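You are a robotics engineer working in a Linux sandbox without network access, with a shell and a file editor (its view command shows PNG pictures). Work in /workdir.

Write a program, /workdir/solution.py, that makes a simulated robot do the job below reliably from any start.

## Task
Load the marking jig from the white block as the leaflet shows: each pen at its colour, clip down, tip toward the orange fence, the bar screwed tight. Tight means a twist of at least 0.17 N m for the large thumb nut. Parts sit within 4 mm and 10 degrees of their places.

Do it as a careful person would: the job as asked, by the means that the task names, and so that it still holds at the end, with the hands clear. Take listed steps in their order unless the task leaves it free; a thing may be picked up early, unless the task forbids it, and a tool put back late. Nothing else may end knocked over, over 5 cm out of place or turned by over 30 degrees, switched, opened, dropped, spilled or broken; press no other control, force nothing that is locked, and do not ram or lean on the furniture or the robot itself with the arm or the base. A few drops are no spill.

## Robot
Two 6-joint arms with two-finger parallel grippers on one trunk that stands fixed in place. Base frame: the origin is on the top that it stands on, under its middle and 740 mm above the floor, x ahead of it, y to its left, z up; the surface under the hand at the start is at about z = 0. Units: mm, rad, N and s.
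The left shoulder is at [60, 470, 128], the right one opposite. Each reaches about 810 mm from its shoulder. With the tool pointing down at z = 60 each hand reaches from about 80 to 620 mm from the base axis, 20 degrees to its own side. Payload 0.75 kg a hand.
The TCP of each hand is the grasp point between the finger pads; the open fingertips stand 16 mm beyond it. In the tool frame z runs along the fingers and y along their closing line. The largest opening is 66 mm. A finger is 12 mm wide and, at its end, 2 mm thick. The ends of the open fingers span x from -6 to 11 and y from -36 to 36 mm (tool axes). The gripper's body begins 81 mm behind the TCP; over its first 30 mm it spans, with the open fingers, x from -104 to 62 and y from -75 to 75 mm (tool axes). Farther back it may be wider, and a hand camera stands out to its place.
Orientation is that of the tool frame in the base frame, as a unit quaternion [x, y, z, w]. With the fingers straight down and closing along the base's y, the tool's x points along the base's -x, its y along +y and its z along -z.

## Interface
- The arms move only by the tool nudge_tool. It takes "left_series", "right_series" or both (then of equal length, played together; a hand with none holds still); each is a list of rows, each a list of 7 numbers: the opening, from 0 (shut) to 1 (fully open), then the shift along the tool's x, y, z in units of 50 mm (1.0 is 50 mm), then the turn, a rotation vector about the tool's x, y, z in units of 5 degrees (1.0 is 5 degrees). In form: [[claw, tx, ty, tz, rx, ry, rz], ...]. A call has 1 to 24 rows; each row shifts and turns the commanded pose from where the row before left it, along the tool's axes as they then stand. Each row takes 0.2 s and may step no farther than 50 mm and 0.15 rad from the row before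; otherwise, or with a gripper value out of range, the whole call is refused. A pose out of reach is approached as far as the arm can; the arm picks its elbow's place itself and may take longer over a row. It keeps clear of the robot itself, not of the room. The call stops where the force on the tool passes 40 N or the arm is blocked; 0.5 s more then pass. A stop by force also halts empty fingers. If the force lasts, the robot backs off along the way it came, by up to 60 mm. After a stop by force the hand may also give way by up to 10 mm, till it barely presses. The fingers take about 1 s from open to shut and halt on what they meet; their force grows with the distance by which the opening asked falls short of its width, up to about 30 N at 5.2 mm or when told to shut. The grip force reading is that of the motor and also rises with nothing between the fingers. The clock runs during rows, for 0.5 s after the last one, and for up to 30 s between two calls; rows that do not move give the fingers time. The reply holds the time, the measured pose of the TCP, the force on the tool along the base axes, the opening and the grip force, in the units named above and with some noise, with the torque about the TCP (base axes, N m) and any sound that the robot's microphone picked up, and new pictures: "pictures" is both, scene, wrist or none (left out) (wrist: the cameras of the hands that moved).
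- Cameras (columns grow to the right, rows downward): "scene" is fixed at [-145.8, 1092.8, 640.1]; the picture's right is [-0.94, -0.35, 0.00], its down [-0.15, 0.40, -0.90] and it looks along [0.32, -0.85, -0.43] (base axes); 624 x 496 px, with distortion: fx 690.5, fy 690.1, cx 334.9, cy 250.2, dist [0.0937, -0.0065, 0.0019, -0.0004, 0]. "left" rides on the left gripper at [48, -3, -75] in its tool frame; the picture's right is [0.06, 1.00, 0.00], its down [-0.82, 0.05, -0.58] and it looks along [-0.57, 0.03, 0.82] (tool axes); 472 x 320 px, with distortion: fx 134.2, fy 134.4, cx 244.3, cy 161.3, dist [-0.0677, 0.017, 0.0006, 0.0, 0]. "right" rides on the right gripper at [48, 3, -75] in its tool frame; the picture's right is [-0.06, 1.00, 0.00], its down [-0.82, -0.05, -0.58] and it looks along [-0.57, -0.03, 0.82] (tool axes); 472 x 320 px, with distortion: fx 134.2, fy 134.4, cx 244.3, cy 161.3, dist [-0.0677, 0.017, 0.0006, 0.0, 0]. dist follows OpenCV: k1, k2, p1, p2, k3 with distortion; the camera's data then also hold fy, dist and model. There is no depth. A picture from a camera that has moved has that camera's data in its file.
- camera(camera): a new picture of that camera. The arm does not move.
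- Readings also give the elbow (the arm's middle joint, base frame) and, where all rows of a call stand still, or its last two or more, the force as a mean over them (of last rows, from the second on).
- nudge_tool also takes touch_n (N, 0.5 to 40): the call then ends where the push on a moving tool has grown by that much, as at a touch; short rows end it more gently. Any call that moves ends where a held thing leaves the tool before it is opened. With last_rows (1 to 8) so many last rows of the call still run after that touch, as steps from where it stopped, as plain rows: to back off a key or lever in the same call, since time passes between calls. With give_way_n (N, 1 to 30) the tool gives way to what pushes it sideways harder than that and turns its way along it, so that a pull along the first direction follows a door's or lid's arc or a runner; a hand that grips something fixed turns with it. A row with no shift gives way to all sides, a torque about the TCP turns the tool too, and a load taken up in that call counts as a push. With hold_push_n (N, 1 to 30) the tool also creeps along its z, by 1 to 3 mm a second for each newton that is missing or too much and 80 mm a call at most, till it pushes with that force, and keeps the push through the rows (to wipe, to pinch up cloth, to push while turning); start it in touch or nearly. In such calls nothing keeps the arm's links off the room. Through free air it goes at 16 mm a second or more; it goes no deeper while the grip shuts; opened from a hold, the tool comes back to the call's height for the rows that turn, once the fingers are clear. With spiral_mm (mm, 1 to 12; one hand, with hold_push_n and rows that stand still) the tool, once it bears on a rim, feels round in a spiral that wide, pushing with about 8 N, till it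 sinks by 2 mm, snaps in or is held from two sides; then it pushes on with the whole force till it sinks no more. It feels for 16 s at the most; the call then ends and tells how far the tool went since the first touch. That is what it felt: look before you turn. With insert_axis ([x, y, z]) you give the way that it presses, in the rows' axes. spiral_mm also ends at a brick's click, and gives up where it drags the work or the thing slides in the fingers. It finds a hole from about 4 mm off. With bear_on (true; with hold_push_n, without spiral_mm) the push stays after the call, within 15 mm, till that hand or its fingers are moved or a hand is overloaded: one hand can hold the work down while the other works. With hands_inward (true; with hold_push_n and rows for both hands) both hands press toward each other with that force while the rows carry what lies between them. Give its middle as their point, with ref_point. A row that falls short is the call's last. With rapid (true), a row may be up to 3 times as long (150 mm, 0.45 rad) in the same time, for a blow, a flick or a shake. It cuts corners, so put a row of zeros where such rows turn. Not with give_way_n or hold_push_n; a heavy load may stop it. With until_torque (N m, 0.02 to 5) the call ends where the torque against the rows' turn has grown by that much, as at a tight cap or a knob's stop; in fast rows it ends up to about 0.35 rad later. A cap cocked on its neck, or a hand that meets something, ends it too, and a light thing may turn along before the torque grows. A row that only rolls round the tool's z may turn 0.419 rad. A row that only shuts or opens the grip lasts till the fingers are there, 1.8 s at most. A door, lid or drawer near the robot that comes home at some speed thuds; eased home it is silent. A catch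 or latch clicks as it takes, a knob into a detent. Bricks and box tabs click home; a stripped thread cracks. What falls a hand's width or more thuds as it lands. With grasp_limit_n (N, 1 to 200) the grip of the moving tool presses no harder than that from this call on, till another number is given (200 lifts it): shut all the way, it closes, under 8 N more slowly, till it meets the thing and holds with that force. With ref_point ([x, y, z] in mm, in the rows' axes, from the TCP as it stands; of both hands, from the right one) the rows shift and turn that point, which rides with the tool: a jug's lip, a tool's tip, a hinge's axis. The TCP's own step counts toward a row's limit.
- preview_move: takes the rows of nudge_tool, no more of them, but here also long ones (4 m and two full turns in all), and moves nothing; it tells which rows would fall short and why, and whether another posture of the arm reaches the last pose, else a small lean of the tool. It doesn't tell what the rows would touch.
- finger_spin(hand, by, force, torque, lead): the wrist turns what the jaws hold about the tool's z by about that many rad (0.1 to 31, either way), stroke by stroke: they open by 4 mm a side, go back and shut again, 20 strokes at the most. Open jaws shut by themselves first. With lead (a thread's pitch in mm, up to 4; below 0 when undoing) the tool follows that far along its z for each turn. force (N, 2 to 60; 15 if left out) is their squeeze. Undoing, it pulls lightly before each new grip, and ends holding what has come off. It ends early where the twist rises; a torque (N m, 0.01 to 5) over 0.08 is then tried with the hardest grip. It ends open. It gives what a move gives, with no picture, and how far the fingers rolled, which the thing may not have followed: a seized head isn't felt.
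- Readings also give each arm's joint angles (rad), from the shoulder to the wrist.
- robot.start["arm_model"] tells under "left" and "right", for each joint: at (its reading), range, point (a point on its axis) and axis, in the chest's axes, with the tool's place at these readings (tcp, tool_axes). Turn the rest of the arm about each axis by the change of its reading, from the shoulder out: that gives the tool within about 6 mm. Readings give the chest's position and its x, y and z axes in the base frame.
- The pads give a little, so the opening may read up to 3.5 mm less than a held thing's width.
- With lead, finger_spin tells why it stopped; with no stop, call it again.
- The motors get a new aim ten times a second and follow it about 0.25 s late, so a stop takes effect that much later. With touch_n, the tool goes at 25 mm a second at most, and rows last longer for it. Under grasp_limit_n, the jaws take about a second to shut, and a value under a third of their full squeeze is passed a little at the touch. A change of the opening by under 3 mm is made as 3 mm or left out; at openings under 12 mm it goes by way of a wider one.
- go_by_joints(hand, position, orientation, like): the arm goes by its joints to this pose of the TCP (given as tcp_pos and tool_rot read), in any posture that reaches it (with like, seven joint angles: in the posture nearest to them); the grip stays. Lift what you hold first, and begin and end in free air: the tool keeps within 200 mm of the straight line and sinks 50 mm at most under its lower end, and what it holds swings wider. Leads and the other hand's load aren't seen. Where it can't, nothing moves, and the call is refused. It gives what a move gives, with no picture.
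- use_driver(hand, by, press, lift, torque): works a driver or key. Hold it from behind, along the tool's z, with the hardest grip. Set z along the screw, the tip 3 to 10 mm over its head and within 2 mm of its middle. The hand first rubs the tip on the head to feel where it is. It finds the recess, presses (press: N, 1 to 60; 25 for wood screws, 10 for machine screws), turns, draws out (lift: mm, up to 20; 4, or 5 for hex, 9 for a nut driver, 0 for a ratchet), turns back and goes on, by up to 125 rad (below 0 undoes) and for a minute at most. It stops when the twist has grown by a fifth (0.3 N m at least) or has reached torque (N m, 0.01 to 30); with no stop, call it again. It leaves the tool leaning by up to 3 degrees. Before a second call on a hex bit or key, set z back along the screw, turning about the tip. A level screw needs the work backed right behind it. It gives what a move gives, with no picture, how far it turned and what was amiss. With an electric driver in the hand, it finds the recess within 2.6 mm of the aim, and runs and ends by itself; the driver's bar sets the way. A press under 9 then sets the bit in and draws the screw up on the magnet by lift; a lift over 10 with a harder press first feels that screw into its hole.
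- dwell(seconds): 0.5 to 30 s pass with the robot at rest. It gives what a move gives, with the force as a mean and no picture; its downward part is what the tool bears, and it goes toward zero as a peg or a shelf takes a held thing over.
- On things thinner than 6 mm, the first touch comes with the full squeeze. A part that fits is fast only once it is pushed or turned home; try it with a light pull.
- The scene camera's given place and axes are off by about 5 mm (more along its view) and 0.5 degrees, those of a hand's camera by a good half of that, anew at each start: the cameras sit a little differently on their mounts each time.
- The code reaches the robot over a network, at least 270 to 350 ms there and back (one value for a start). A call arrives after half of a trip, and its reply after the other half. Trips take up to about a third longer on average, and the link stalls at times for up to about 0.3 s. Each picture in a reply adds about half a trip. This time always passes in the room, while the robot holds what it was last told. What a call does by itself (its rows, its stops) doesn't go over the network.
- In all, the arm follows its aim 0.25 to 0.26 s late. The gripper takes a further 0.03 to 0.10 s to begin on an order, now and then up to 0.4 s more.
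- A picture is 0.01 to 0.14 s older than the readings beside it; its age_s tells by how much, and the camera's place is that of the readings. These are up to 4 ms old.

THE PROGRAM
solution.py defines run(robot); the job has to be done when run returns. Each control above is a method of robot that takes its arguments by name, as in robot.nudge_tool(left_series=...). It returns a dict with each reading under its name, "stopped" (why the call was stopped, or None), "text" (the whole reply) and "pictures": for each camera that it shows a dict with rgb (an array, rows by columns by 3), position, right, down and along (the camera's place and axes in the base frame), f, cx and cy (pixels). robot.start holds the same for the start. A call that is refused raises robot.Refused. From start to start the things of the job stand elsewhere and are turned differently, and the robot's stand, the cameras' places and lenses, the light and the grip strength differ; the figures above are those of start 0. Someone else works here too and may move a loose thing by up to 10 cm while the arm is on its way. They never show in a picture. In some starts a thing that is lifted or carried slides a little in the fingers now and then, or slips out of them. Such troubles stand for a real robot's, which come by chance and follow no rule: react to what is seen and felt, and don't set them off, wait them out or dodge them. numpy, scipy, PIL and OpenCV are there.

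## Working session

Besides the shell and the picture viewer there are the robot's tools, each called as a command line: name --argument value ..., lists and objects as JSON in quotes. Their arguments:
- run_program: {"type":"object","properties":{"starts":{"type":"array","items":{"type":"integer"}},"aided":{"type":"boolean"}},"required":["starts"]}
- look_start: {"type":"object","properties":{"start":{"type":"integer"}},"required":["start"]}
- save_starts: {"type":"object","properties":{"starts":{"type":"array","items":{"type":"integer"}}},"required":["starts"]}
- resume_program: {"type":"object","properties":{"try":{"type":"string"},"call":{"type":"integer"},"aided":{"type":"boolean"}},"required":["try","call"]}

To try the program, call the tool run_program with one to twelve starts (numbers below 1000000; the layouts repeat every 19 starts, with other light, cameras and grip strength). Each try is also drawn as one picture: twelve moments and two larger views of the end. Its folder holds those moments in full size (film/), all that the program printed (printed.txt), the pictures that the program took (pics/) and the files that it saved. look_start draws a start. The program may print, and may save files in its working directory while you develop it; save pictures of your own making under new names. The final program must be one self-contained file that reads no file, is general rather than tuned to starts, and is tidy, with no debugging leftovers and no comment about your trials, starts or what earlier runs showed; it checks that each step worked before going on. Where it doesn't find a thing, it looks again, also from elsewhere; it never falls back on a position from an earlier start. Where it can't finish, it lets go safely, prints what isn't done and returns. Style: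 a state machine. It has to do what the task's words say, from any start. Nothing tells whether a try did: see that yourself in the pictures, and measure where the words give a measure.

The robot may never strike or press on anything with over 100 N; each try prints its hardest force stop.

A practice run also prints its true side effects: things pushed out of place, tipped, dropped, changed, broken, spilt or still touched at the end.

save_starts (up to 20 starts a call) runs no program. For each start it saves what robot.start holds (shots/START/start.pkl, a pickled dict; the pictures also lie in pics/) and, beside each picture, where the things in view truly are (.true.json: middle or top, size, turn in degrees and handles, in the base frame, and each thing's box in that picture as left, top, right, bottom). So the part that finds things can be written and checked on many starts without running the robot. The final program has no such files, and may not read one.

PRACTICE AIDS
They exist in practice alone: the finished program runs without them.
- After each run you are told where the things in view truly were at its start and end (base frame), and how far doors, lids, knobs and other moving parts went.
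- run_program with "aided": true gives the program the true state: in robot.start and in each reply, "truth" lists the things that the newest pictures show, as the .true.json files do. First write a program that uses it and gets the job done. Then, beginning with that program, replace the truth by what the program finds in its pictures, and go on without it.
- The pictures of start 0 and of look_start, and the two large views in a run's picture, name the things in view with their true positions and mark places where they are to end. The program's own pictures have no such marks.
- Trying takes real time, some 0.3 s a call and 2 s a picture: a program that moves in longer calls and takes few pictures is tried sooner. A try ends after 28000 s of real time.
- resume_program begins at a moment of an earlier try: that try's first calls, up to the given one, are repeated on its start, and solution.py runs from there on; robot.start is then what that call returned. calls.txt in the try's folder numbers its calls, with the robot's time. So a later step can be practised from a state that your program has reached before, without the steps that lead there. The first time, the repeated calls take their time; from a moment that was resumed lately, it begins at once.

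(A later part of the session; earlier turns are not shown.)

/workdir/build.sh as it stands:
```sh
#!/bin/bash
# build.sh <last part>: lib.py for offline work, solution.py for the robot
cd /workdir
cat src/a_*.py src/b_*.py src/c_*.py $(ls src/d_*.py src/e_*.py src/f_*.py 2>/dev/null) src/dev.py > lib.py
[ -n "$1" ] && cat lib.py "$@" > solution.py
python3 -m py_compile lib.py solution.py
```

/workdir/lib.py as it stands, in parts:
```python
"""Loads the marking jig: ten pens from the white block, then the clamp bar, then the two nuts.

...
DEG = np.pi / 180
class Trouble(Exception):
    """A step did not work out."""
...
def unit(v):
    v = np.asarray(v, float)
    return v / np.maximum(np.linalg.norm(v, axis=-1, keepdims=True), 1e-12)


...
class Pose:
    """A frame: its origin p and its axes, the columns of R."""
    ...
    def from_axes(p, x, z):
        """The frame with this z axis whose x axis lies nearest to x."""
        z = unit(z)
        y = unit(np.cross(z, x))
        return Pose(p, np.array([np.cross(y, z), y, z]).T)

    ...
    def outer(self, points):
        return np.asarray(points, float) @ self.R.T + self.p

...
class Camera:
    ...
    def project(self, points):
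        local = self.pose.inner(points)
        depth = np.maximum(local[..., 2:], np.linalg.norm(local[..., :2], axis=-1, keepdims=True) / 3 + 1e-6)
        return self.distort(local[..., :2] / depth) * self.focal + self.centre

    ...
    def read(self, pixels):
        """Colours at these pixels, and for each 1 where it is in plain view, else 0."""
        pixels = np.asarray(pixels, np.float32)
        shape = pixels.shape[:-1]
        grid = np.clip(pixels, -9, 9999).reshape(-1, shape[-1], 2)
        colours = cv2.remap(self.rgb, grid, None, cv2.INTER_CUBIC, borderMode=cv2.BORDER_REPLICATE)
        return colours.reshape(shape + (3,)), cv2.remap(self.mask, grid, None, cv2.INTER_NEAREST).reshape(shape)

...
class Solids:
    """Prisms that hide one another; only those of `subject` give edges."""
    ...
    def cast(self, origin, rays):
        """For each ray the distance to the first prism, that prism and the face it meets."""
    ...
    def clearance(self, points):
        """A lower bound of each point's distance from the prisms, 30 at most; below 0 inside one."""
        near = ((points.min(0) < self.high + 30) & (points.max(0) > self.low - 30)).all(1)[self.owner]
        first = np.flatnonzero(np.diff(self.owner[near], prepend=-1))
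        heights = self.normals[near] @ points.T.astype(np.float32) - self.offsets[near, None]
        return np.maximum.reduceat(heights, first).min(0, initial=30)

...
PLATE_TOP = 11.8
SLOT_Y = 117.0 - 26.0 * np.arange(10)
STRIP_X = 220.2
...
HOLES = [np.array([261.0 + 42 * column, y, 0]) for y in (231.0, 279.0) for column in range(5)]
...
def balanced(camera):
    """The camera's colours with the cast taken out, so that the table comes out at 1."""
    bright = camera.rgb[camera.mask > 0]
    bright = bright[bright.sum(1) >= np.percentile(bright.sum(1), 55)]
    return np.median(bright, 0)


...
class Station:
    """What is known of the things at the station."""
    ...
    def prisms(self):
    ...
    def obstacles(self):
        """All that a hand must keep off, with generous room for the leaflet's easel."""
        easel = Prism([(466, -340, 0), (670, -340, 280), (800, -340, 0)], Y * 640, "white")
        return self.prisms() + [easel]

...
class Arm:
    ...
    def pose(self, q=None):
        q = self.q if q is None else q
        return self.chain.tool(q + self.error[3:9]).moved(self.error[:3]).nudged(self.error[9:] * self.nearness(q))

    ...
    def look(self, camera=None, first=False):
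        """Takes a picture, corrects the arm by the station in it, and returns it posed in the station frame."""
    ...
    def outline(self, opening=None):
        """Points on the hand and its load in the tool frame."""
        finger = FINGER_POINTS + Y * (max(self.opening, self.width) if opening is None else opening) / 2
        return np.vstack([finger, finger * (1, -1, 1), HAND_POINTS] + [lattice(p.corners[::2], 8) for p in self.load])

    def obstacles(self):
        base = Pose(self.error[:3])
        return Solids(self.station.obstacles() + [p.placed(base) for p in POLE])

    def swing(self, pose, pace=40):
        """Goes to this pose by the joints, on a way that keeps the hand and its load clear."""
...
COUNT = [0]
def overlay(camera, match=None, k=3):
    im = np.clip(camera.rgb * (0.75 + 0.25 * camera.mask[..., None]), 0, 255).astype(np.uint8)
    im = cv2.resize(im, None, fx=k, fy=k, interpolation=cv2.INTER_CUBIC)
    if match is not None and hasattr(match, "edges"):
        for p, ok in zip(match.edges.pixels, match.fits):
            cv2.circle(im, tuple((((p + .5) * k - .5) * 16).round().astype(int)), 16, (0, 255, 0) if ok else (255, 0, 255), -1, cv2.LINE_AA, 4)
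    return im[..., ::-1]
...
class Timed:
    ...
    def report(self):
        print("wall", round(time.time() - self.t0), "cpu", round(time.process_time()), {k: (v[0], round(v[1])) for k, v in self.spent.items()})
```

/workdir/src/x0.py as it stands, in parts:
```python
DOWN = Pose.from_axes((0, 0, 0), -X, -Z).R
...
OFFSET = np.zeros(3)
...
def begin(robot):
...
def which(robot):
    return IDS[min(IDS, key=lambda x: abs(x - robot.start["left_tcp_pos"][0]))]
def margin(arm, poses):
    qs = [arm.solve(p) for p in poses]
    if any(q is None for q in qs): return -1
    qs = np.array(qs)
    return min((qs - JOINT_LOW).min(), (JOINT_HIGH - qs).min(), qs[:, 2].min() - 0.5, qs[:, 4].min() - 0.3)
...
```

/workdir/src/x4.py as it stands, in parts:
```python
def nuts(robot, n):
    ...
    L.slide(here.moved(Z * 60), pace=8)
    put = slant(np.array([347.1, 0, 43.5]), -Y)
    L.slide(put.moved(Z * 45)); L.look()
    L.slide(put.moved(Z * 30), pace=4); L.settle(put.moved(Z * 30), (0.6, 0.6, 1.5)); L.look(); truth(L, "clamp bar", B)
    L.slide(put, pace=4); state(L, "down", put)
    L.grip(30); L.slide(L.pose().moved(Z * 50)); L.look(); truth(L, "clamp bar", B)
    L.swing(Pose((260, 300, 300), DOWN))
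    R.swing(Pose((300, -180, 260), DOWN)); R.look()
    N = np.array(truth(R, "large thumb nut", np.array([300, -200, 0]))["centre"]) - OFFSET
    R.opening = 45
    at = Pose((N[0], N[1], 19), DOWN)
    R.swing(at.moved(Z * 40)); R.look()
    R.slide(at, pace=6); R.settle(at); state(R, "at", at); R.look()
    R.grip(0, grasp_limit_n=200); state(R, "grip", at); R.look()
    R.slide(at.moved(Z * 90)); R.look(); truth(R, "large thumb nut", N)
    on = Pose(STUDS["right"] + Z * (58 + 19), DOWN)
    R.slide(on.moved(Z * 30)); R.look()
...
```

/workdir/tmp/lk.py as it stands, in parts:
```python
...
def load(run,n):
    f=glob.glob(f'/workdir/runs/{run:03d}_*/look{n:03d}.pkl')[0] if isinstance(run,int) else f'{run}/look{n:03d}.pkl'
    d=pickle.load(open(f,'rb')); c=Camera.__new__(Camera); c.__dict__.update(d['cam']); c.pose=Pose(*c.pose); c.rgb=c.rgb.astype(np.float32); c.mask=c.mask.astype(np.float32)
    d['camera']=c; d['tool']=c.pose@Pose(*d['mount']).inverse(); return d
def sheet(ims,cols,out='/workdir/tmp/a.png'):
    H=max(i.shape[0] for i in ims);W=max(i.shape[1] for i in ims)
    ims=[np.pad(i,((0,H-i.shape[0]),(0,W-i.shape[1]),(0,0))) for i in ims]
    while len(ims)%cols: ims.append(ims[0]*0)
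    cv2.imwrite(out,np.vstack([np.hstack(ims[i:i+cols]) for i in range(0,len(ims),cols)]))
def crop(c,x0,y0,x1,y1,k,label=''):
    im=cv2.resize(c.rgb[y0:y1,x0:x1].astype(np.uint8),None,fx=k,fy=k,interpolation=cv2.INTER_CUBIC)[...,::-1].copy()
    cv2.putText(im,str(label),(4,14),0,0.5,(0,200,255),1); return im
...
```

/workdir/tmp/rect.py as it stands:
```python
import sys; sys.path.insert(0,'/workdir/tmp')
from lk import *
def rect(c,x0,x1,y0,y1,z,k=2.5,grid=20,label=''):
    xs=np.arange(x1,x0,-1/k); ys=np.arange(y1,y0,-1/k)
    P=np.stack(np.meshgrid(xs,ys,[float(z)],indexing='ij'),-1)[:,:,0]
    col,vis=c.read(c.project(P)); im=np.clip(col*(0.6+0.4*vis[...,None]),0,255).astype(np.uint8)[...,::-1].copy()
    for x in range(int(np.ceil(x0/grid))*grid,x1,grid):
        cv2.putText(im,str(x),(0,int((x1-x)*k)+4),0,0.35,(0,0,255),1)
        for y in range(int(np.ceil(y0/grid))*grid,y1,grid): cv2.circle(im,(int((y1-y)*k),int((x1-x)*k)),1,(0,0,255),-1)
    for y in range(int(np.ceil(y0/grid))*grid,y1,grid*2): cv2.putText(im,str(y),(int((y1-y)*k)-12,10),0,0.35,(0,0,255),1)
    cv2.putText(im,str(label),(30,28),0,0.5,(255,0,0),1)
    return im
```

View /workdir/tmp/a.png

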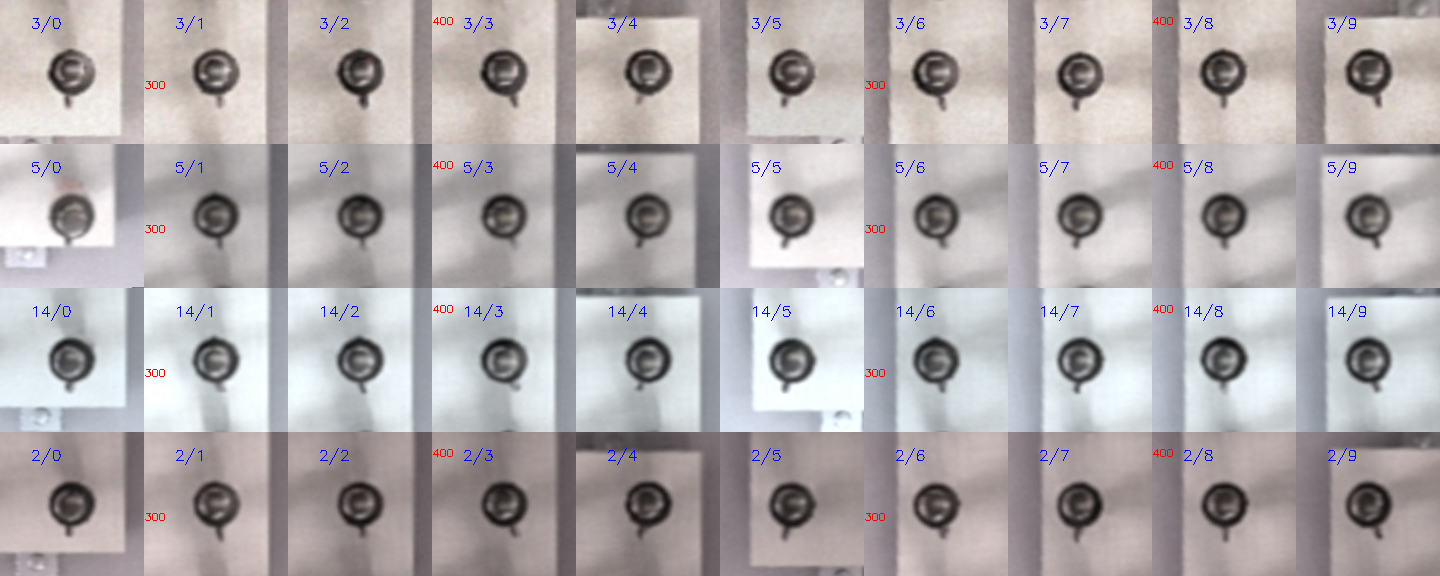

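```bash
cd /workdir && cat > tmp/p2.py <<'E'
import sys; sys.path.insert(0,'/workdir/tmp')
from rect import *
S=Station()
S.strip = ['blue']*3+['red']*2+['green']*2+['black','grey','grey']
stock=['red','blue','black','blue','green','blue','green','grey','red','grey']
S.stock=dict(enumerate(stock))
ims=[]
for s in (3,5,14,2):
    d=load(f'/workdir/runs/012_start{s}',1); c=d['camera']
    ims.append(overlay(c,None,1.6))
    sol=Solids(S.prisms())
    white=balanced(c); print('white',white)
    for h in range(10):
        to=unit((c.pose.p-HOLES[h])*(1,1,0)); side=np.cross(Z,to)
        P=np.array([HOLES[h]+Z*z+5*to+k*side for z in np.arange(52,128,3) for k in (-2,0,2)])
        far,_,_=sol.cast(c.pose.p,unit(P-c.pose.p)); ok=far>np.linalg.norm(P-c.pose.p,axis=1)-5
        col,vis=c.read(c.project(P)); ok&=vis>0
        print(h,stock[h],ok.sum(),np.median(col[ok],0)/white if ok.any() else None)
    for k in range(10):
        P=np.array([(STRIP_X+a,SLOT_Y[k]+b,PLATE_TOP) for a in (-3,0,3) for b in (-5,0,5)])
        col,vis=c.read(c.project(P)); print('  strip',k,S.strip[k],vis.sum(),np.median(col,0)/white)
sheet(ims,2)
E
python3 tmp/p2.py
```

```text
white [206. 194. 193.]
0 red 78 [0.76 0.57 0.55]
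1 blue 78 [0.55 0.57 0.66]
2 black 78 [0.42 0.41 0.41]
3 blue 78 [0.44 0.45 0.55]
4 green 51 [0.36 0.44 0.36]
5 blue 78 [0.4  0.43 0.58]
6 green 78 [0.34 0.45 0.35]
7 grey 78 [0.6 0.6 0.6]
8 red 78 [0.56 0.31 0.3 ]
9 grey 15 [0.51 0.51 0.49]
  strip 0 blue 9.0 [0.45 0.56 0.86]
  strip 1 blue 9.0 [0.37 0.47 0.83]
  strip 2 blue 9.0 [0.41 0.5  0.84]
  strip 3 red 9.0 [0.92 0.37 0.39]
  strip 4 red 9.0 [0.94 0.41 0.43]
  strip 5 green 9.0 [0.41 0.72 0.51]
  strip 6 green 9.0 [0.34 0.69 0.43]
  strip 7 black 9.0 [0.38 0.37 0.36]
  strip 8 grey 9.0 [1.04 1.04 1.05]
  strip 9 grey 9.0 [1.07 1.09 1.12]
white [190. 182. 179.]
0 red 78 [0.56 0.3  0.32]
1 blue 78 [0.33 0.37 0.55]
2 black 78 [0.35 0.35 0.36]
3 blue 78 [0.36 0.39 0.55]
4 green 78 [0.34 0.43 0.37]
5 blue 78 [0.29 0.34 0.56]
6 green 78 [0.29 0.43 0.34]
7 grey 51 [0.59 0.59 0.63]
8 red 78 [0.52 0.29 0.31]
9 grey 78 [0.57 0.58 0.61]
  strip 0 blue 0.0 [1.03 1.05 1.06]
  strip 1 blue 0.0 [0.44 0.44 0.44]
  strip 2 blue 0.0 [0.22 0.23 0.26]
  strip 3 red 0.0 [0.28 0.29 0.32]
  strip 4 red 0.0 [0.33 0.35 0.39]
  strip 5 green 0.0 [0.4  0.43 0.47]
  strip 6 green 0.0 [0.41 0.43 0.47]
  strip 7 black 0.0 [0.4  0.42 0.47]
  strip 8 grey 0.0 [0.38 0.4  0.45]
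  strip 9 grey 0.0 [0.53 0.54 0.59]
white [210. 214. 221.]
0 red 78 [0.7  0.53 0.53]
1 blue 78 [0.53 0.56 0.67]
2 black 78 [0.49 0.49 0.48]
3 blue 78 [0.48 0.51 0.62]
4 green 78 [0.34 0.45 0.37]
5 blue 78 [0.41 0.44 0.59]
6 green 78 [0.4  0.52 0.43]
7 grey 78 [0.66 0.67 0.68]
8 red 78 [0.6  0.34 0.34]
9 grey 28 [0.62 0.63 0.63]
  strip 0 blue 9.0 [0.32 0.42 0.77]
  strip 1 blue 9.0 [0.32 0.41 0.75]
  strip 2 blue 9.0 [0.37 0.45 0.77]
  strip 3 red 9.0 [0.81 0.33 0.36]
  strip 4 red 9.0 [0.83 0.37 0.4 ]
  strip 5 green 9.0 [0.33 0.64 0.46]
  strip 6 green 9.0 [0.27 0.59 0.38]
  strip 7 black 9.0 [0.32 0.33 0.34]
  strip 8 grey 9.0 [0.88 0.91 0.94]
  strip 9 grey 9.0 [0.96 0.98 1.01]
white [179. 164. 167.]
0 red 78 [0.56 0.27 0.27]
1 blue 78 [0.25 0.28 0.46]
2 black 78 [0.25 0.25 0.24]
3 blue 78 [0.24 0.26 0.42]
4 green 0 None
5 blue 68 [0.27 0.29 0.48]
6 green 41 [0.19 0.35 0.23]
7 grey 78 [0.51 0.51 0.51]
8 red 78 [0.46 0.21 0.22]
9 grey 28 [0.5 0.5 0.5]
  strip 0 blue 9.0 [0.41 0.53 0.85]
  strip 1 blue 9.0 [0.33 0.43 0.8 ]
  strip 2 blue 9.0 [0.38 0.46 0.78]
  strip 3 red 9.0 [0.83 0.32 0.35]
  strip 4 red 9.0 [0.81 0.37 0.39]
  strip 5 green 9.0 [0.33 0.61 0.43]
  strip 6 green 9.0 [0.28 0.56 0.37]
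  strip 7 black 9.0 [0.3  0.29 0.3 ]
  strip 8 grey 9.0 [0.81 0.84 0.86]
  strip 9 grey 9.0 [0.85 0.87 0.89]
```

View /workdir/tmp/a.png

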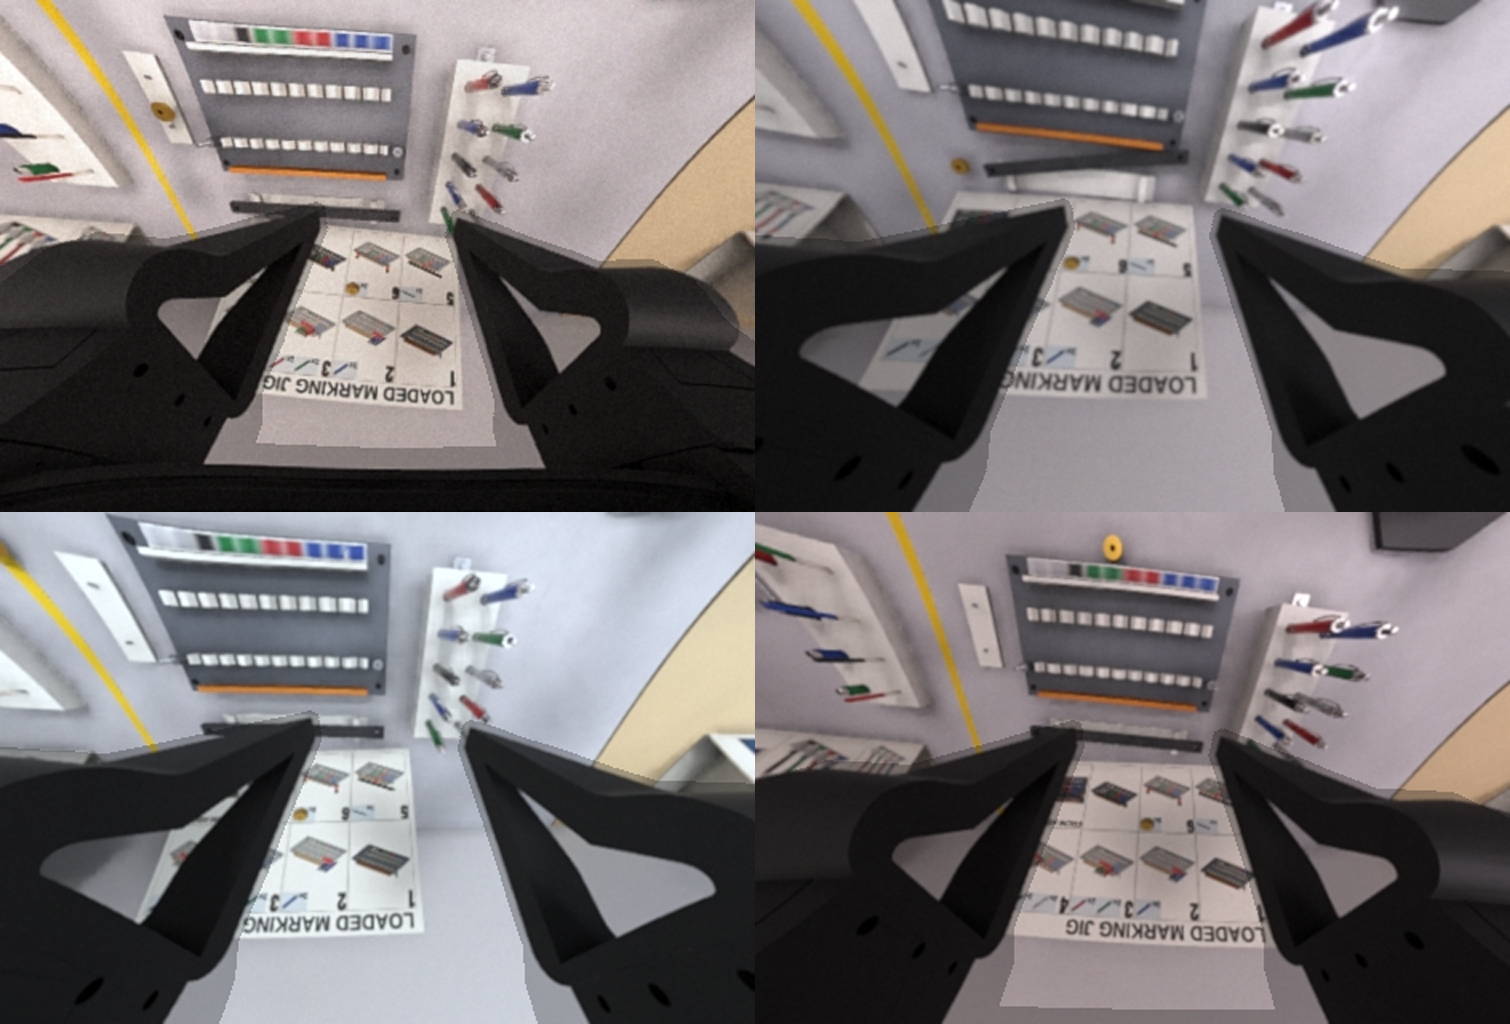

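```bash
cd /workdir && python3 tmp/lk.py 8 90,0,400,320 1.6 3 3 4 5 6 7 9 2>&1 | tail -3; python3 - <<'E'
import sys; sys.path.insert(0,'/workdir/tmp')
from rect import *
R='/workdir/runs/008_start18'
sheet([crop(load(R,n)['camera'],90,0,400,320,1.6,n) for n in (3,4,5,6,7,9)],3)
E
grep -n "look\|truth" runs/008_start18/printed.txt | head -40
```

```text
1:look 1 left t=8 n=406 good=0.84 tool [1.92 6.82 0.63] [ 1.05  0.77 -2.33] sd [1.62 0.82 0.5 ]
2:look 2 right t=5 n=364 good=0.86 tool [-1.68  2.74  1.46] [ 1.44 -0.6   2.69] sd [1.26 0.59 0.9 ]
4:      truth {'centre': [460.0, 0.0, 22.0], 'yaw': -90.0, 'tilt': 0, 'foot_top_z': [16.0, 28.0]}
5:look 3 left t=20 n=475 good=0.70 tool [ 5.13  2.8  -1.15] [ 0.27 -0.94 -0.09] sd [0.13 0.27 0.2 ]
8:look 4 left t=28 n=399 good=0.63 tool [ 0.29 -0.26 -0.91] [-0.15  0.34  0.12] sd [0.12 0.28 0.23]
9:look 5 left t=35 n=696 good=0.49 tool [-0.62  0.88 -0.31] [-0.06 -0.21 -0.01] sd [0.29 0.24 0.16]
16:look 6 left t=46 n=696 good=0.49 tool [-0.45  0.66 -0.49] [-0.01 -0.28 -0.06] sd [0.26 0.22 0.14]
17:      truth {'centre': [346.0, 1.0, 65.0], 'yaw': -90.0, 'tilt': 0, 'foot_top_z': [59.0, 72.0]}
19:look 7 left t=53 n=709 good=0.50 tool [-0.45  0.52  0.18] [ 0.07 -0.34 -0.02] sd [0.28 0.22 0.11]
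20:      truth {'centre': [346.0, 1.0, 41.0], 'yaw': -90.0, 'tilt': 0, 'foot_top_z': [35.0, 47.0]}
21:look 8 right t=62 n=559 good=0.68 tool [3.85 0.49 1.15] [-0.26  0.22 -0.15] sd [0.86 0.51 0.62]
22:      truth {'centre': [191.0, -202.0, 8.0], 'yaw': 109.0, 'tilt': 0, 'foot_top_z': [0.0, 15.0]}
23:look 9 right t=66 n=158 good=0.77 tool [-0.32  1.22 -0.77] [-0.11  0.19 -0.04] sd [0.53 0.59 0.65]
25:look 10 right t=70 n=83 good=0.71 tool [ 0.06  0.05 -0.26] [-0.08  0.12  0.05] sd [0.78 0.8  1.22]
27:look 11 right t=72 n=70 good=0.80 tool [-0.15 -0.11  0.25] [-0.09 -0.02  0.02] sd [0.52 0.86 0.72]
28:look 12 right t=76 n=333 good=0.86 tool [ 0.62  0.4  -0.62] [0.17 0.14 0.01] sd [0.62 0.36 0.56]
29:      truth {'centre': [193.0, -202.0, 98.0], 'yaw': 108.0, 'tilt': 0, 'foot_top_z': [91.0, 106.0]}
30:look 13 right t=80 n=521 good=0.50 tool [-0.46 -1.4  -0.25] [-0.14 -0.64  0.02] sd [0.43 0.27 0.26]
34:look 14 right t=86 n=490 good=0.50 tool [-0.13 -0.17 -0.09] [ 0.16 -0.17  0.07] sd [0.32 0.22 0.23]
35:      truth {'centre': [348.0, -148.0, 73.0], 'yaw': 108.0, 'tilt': 0, 'foot_top_z': [65.0, 80.0]}
37:look 15 right t=89 n=463 good=0.53 tool [-0.01 -0.2  -0.85] [0.18 0.02 0.04] sd [0.27 0.19 0.19]
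38:      truth {'centre': [347.0, -147.0, 62.0], 'yaw': 108.0, 'tilt': 1, 'foot_top_z': [54.0, 70.0]}
65:look 16 right t=160 n=315 good=0.53 tool [ 0.4  -0.81 -0.02] [-0.36  0.21  0.07] sd [0.24 0.31 0.1 ]
66:      truth {'centre': [347.0, -147.0, 60.0], 'yaw': -78.0, 'tilt': 0, 'foot_top_z': [53.0, 68.0]}
67:look 17 right t=163 n=300 good=0.59 tool [-0.03  0.1   0.44] [-0.02  0.   -0.05] sd [0.49 0.58 0.2 ]
```

View /workdir/tmp/a.png

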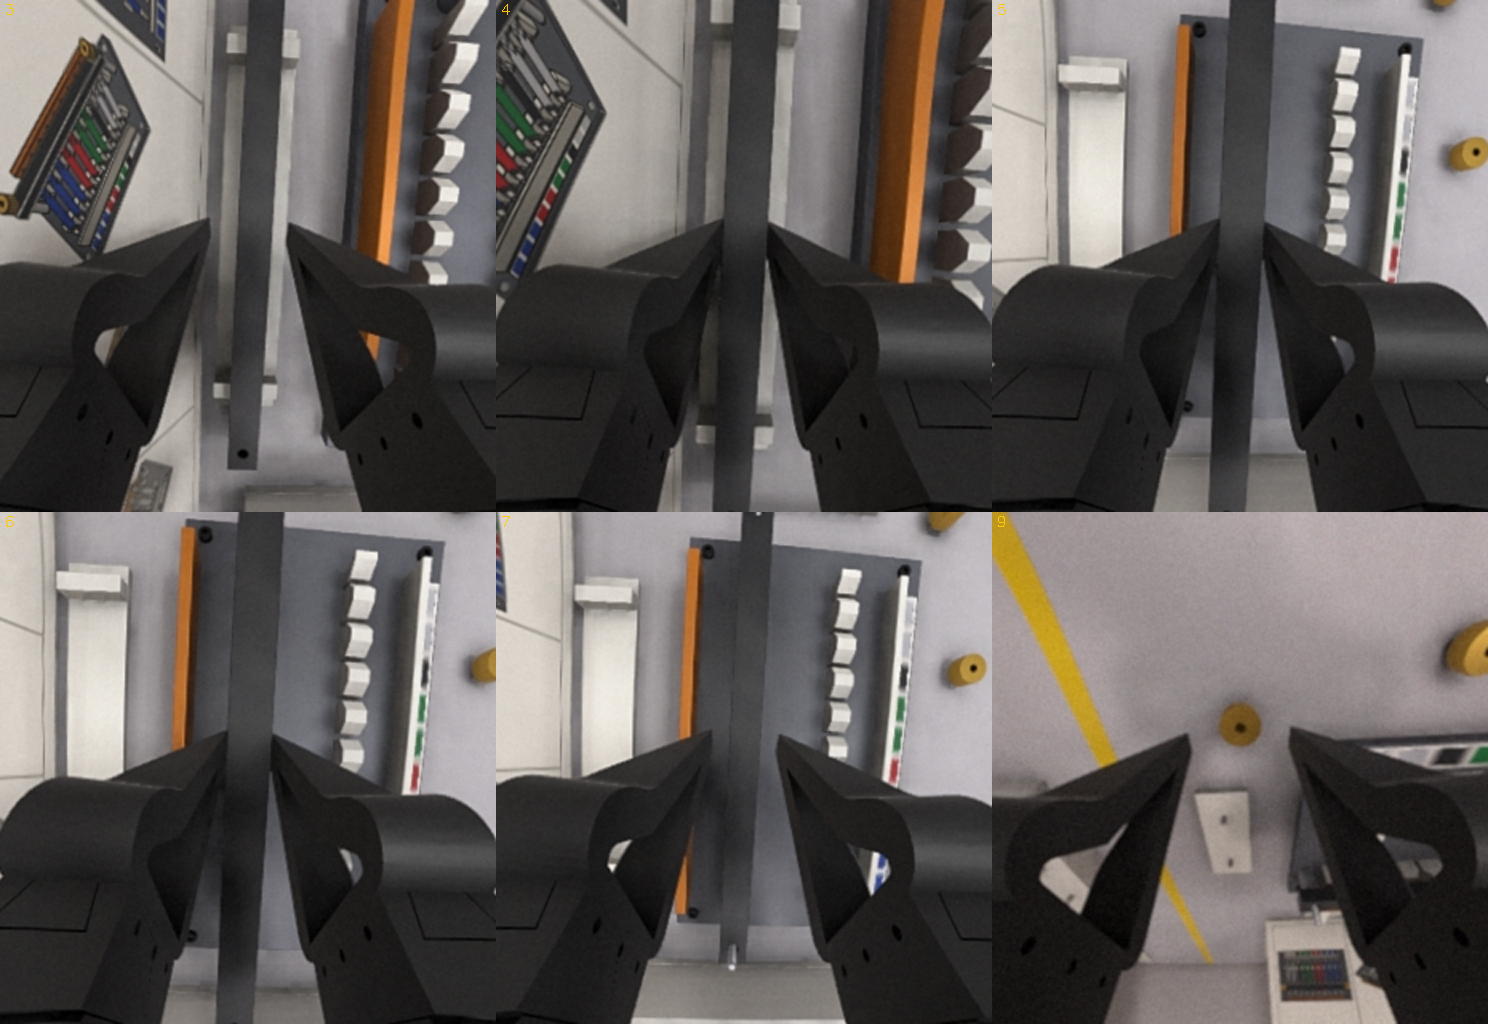

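```bash
cd /workdir && cat > src/x7.py <<'E'
def vantage(arm, target, distance, tilts=(0, 12, 24, 36), xs=(-X,)):
    away = unit((np.array(target) - arm.error[:3] - arm.chain.shoulder) * (1, 1, 0))
    obst = arm.obstacles()
    for tilt in tilts:
        for x in xs:
            R = Pose.from_axes((0, 0, 0), x, away * np.sin(tilt * DEG) - Z * np.cos(tilt * DEG)).R
            pose = Pose(target - R @ (arm.mount.p + Z * distance), R)
            if margin(arm, [pose]) > 0.08 and obst.clearance(pose.outer(arm.outline())).min() > 15:
                return pose
    raise Trouble("no vantage")
def run(robot):
    n = which(robot); robot = Timed(robot)
    S, L, R = begin(robot)
    seen = {}
    def note(a):
        for t in a.last_truth or []:
            if t["name"] in ("clamp bar", "large thumb nut"): seen[(t["name"], tuple(np.round(np.array(t["centre"]) / 8)))] = t
    def view(a, pose, tag):
        a.swing(pose); a.look(); note(a); print("VIEW", COUNT[0], tag)
    note(L); note(R)
    R.swing(Pose((250, -350, 300), DOWN))
    view(L, Pose((270, 40, 200), DOWN), "strip")
    Rm = Pose.from_axes((0, 0, 0), Z, unit((0, -1, -0.9))).R
    view(L, Pose(np.array((345, 255, 95)) - Rm @ (L.mount.p + Z * 160), Rm), "pens")
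    for a, o, spots in ((L, R, [(130, 100, 0), (400, 60, 0)]), (R, L, [(130, -180, 0), (400, -170, 0)])):
        for s in spots:
            try: view(a, vantage(a, np.array(s), 340), "table")
            except Trouble as e: print(e, s)
        a.swing(Pose((260, 330 if a is L else -350, 300), DOWN))
    for (name, _), t in list(seen.items()):
        c = np.array(t["centre"]) - OFFSET
        a = R if c[1] < -20 else L
        try:
            view(a, vantage(a, c, 240 if name == "clamp bar" else 170, xs=(-X, Y, -Y)), name)
        except Trouble as e: print(e, name, c)
        a.swing(Pose((260, 330 if a is L else -350, 300), DOWN))
    pickle.dump((n, OFFSET, list(seen.values())), open("seen.pkl", "wb"))
    robot.report()
E
./build.sh src/x0.py src/x7.py
```

```text
(no output)
```

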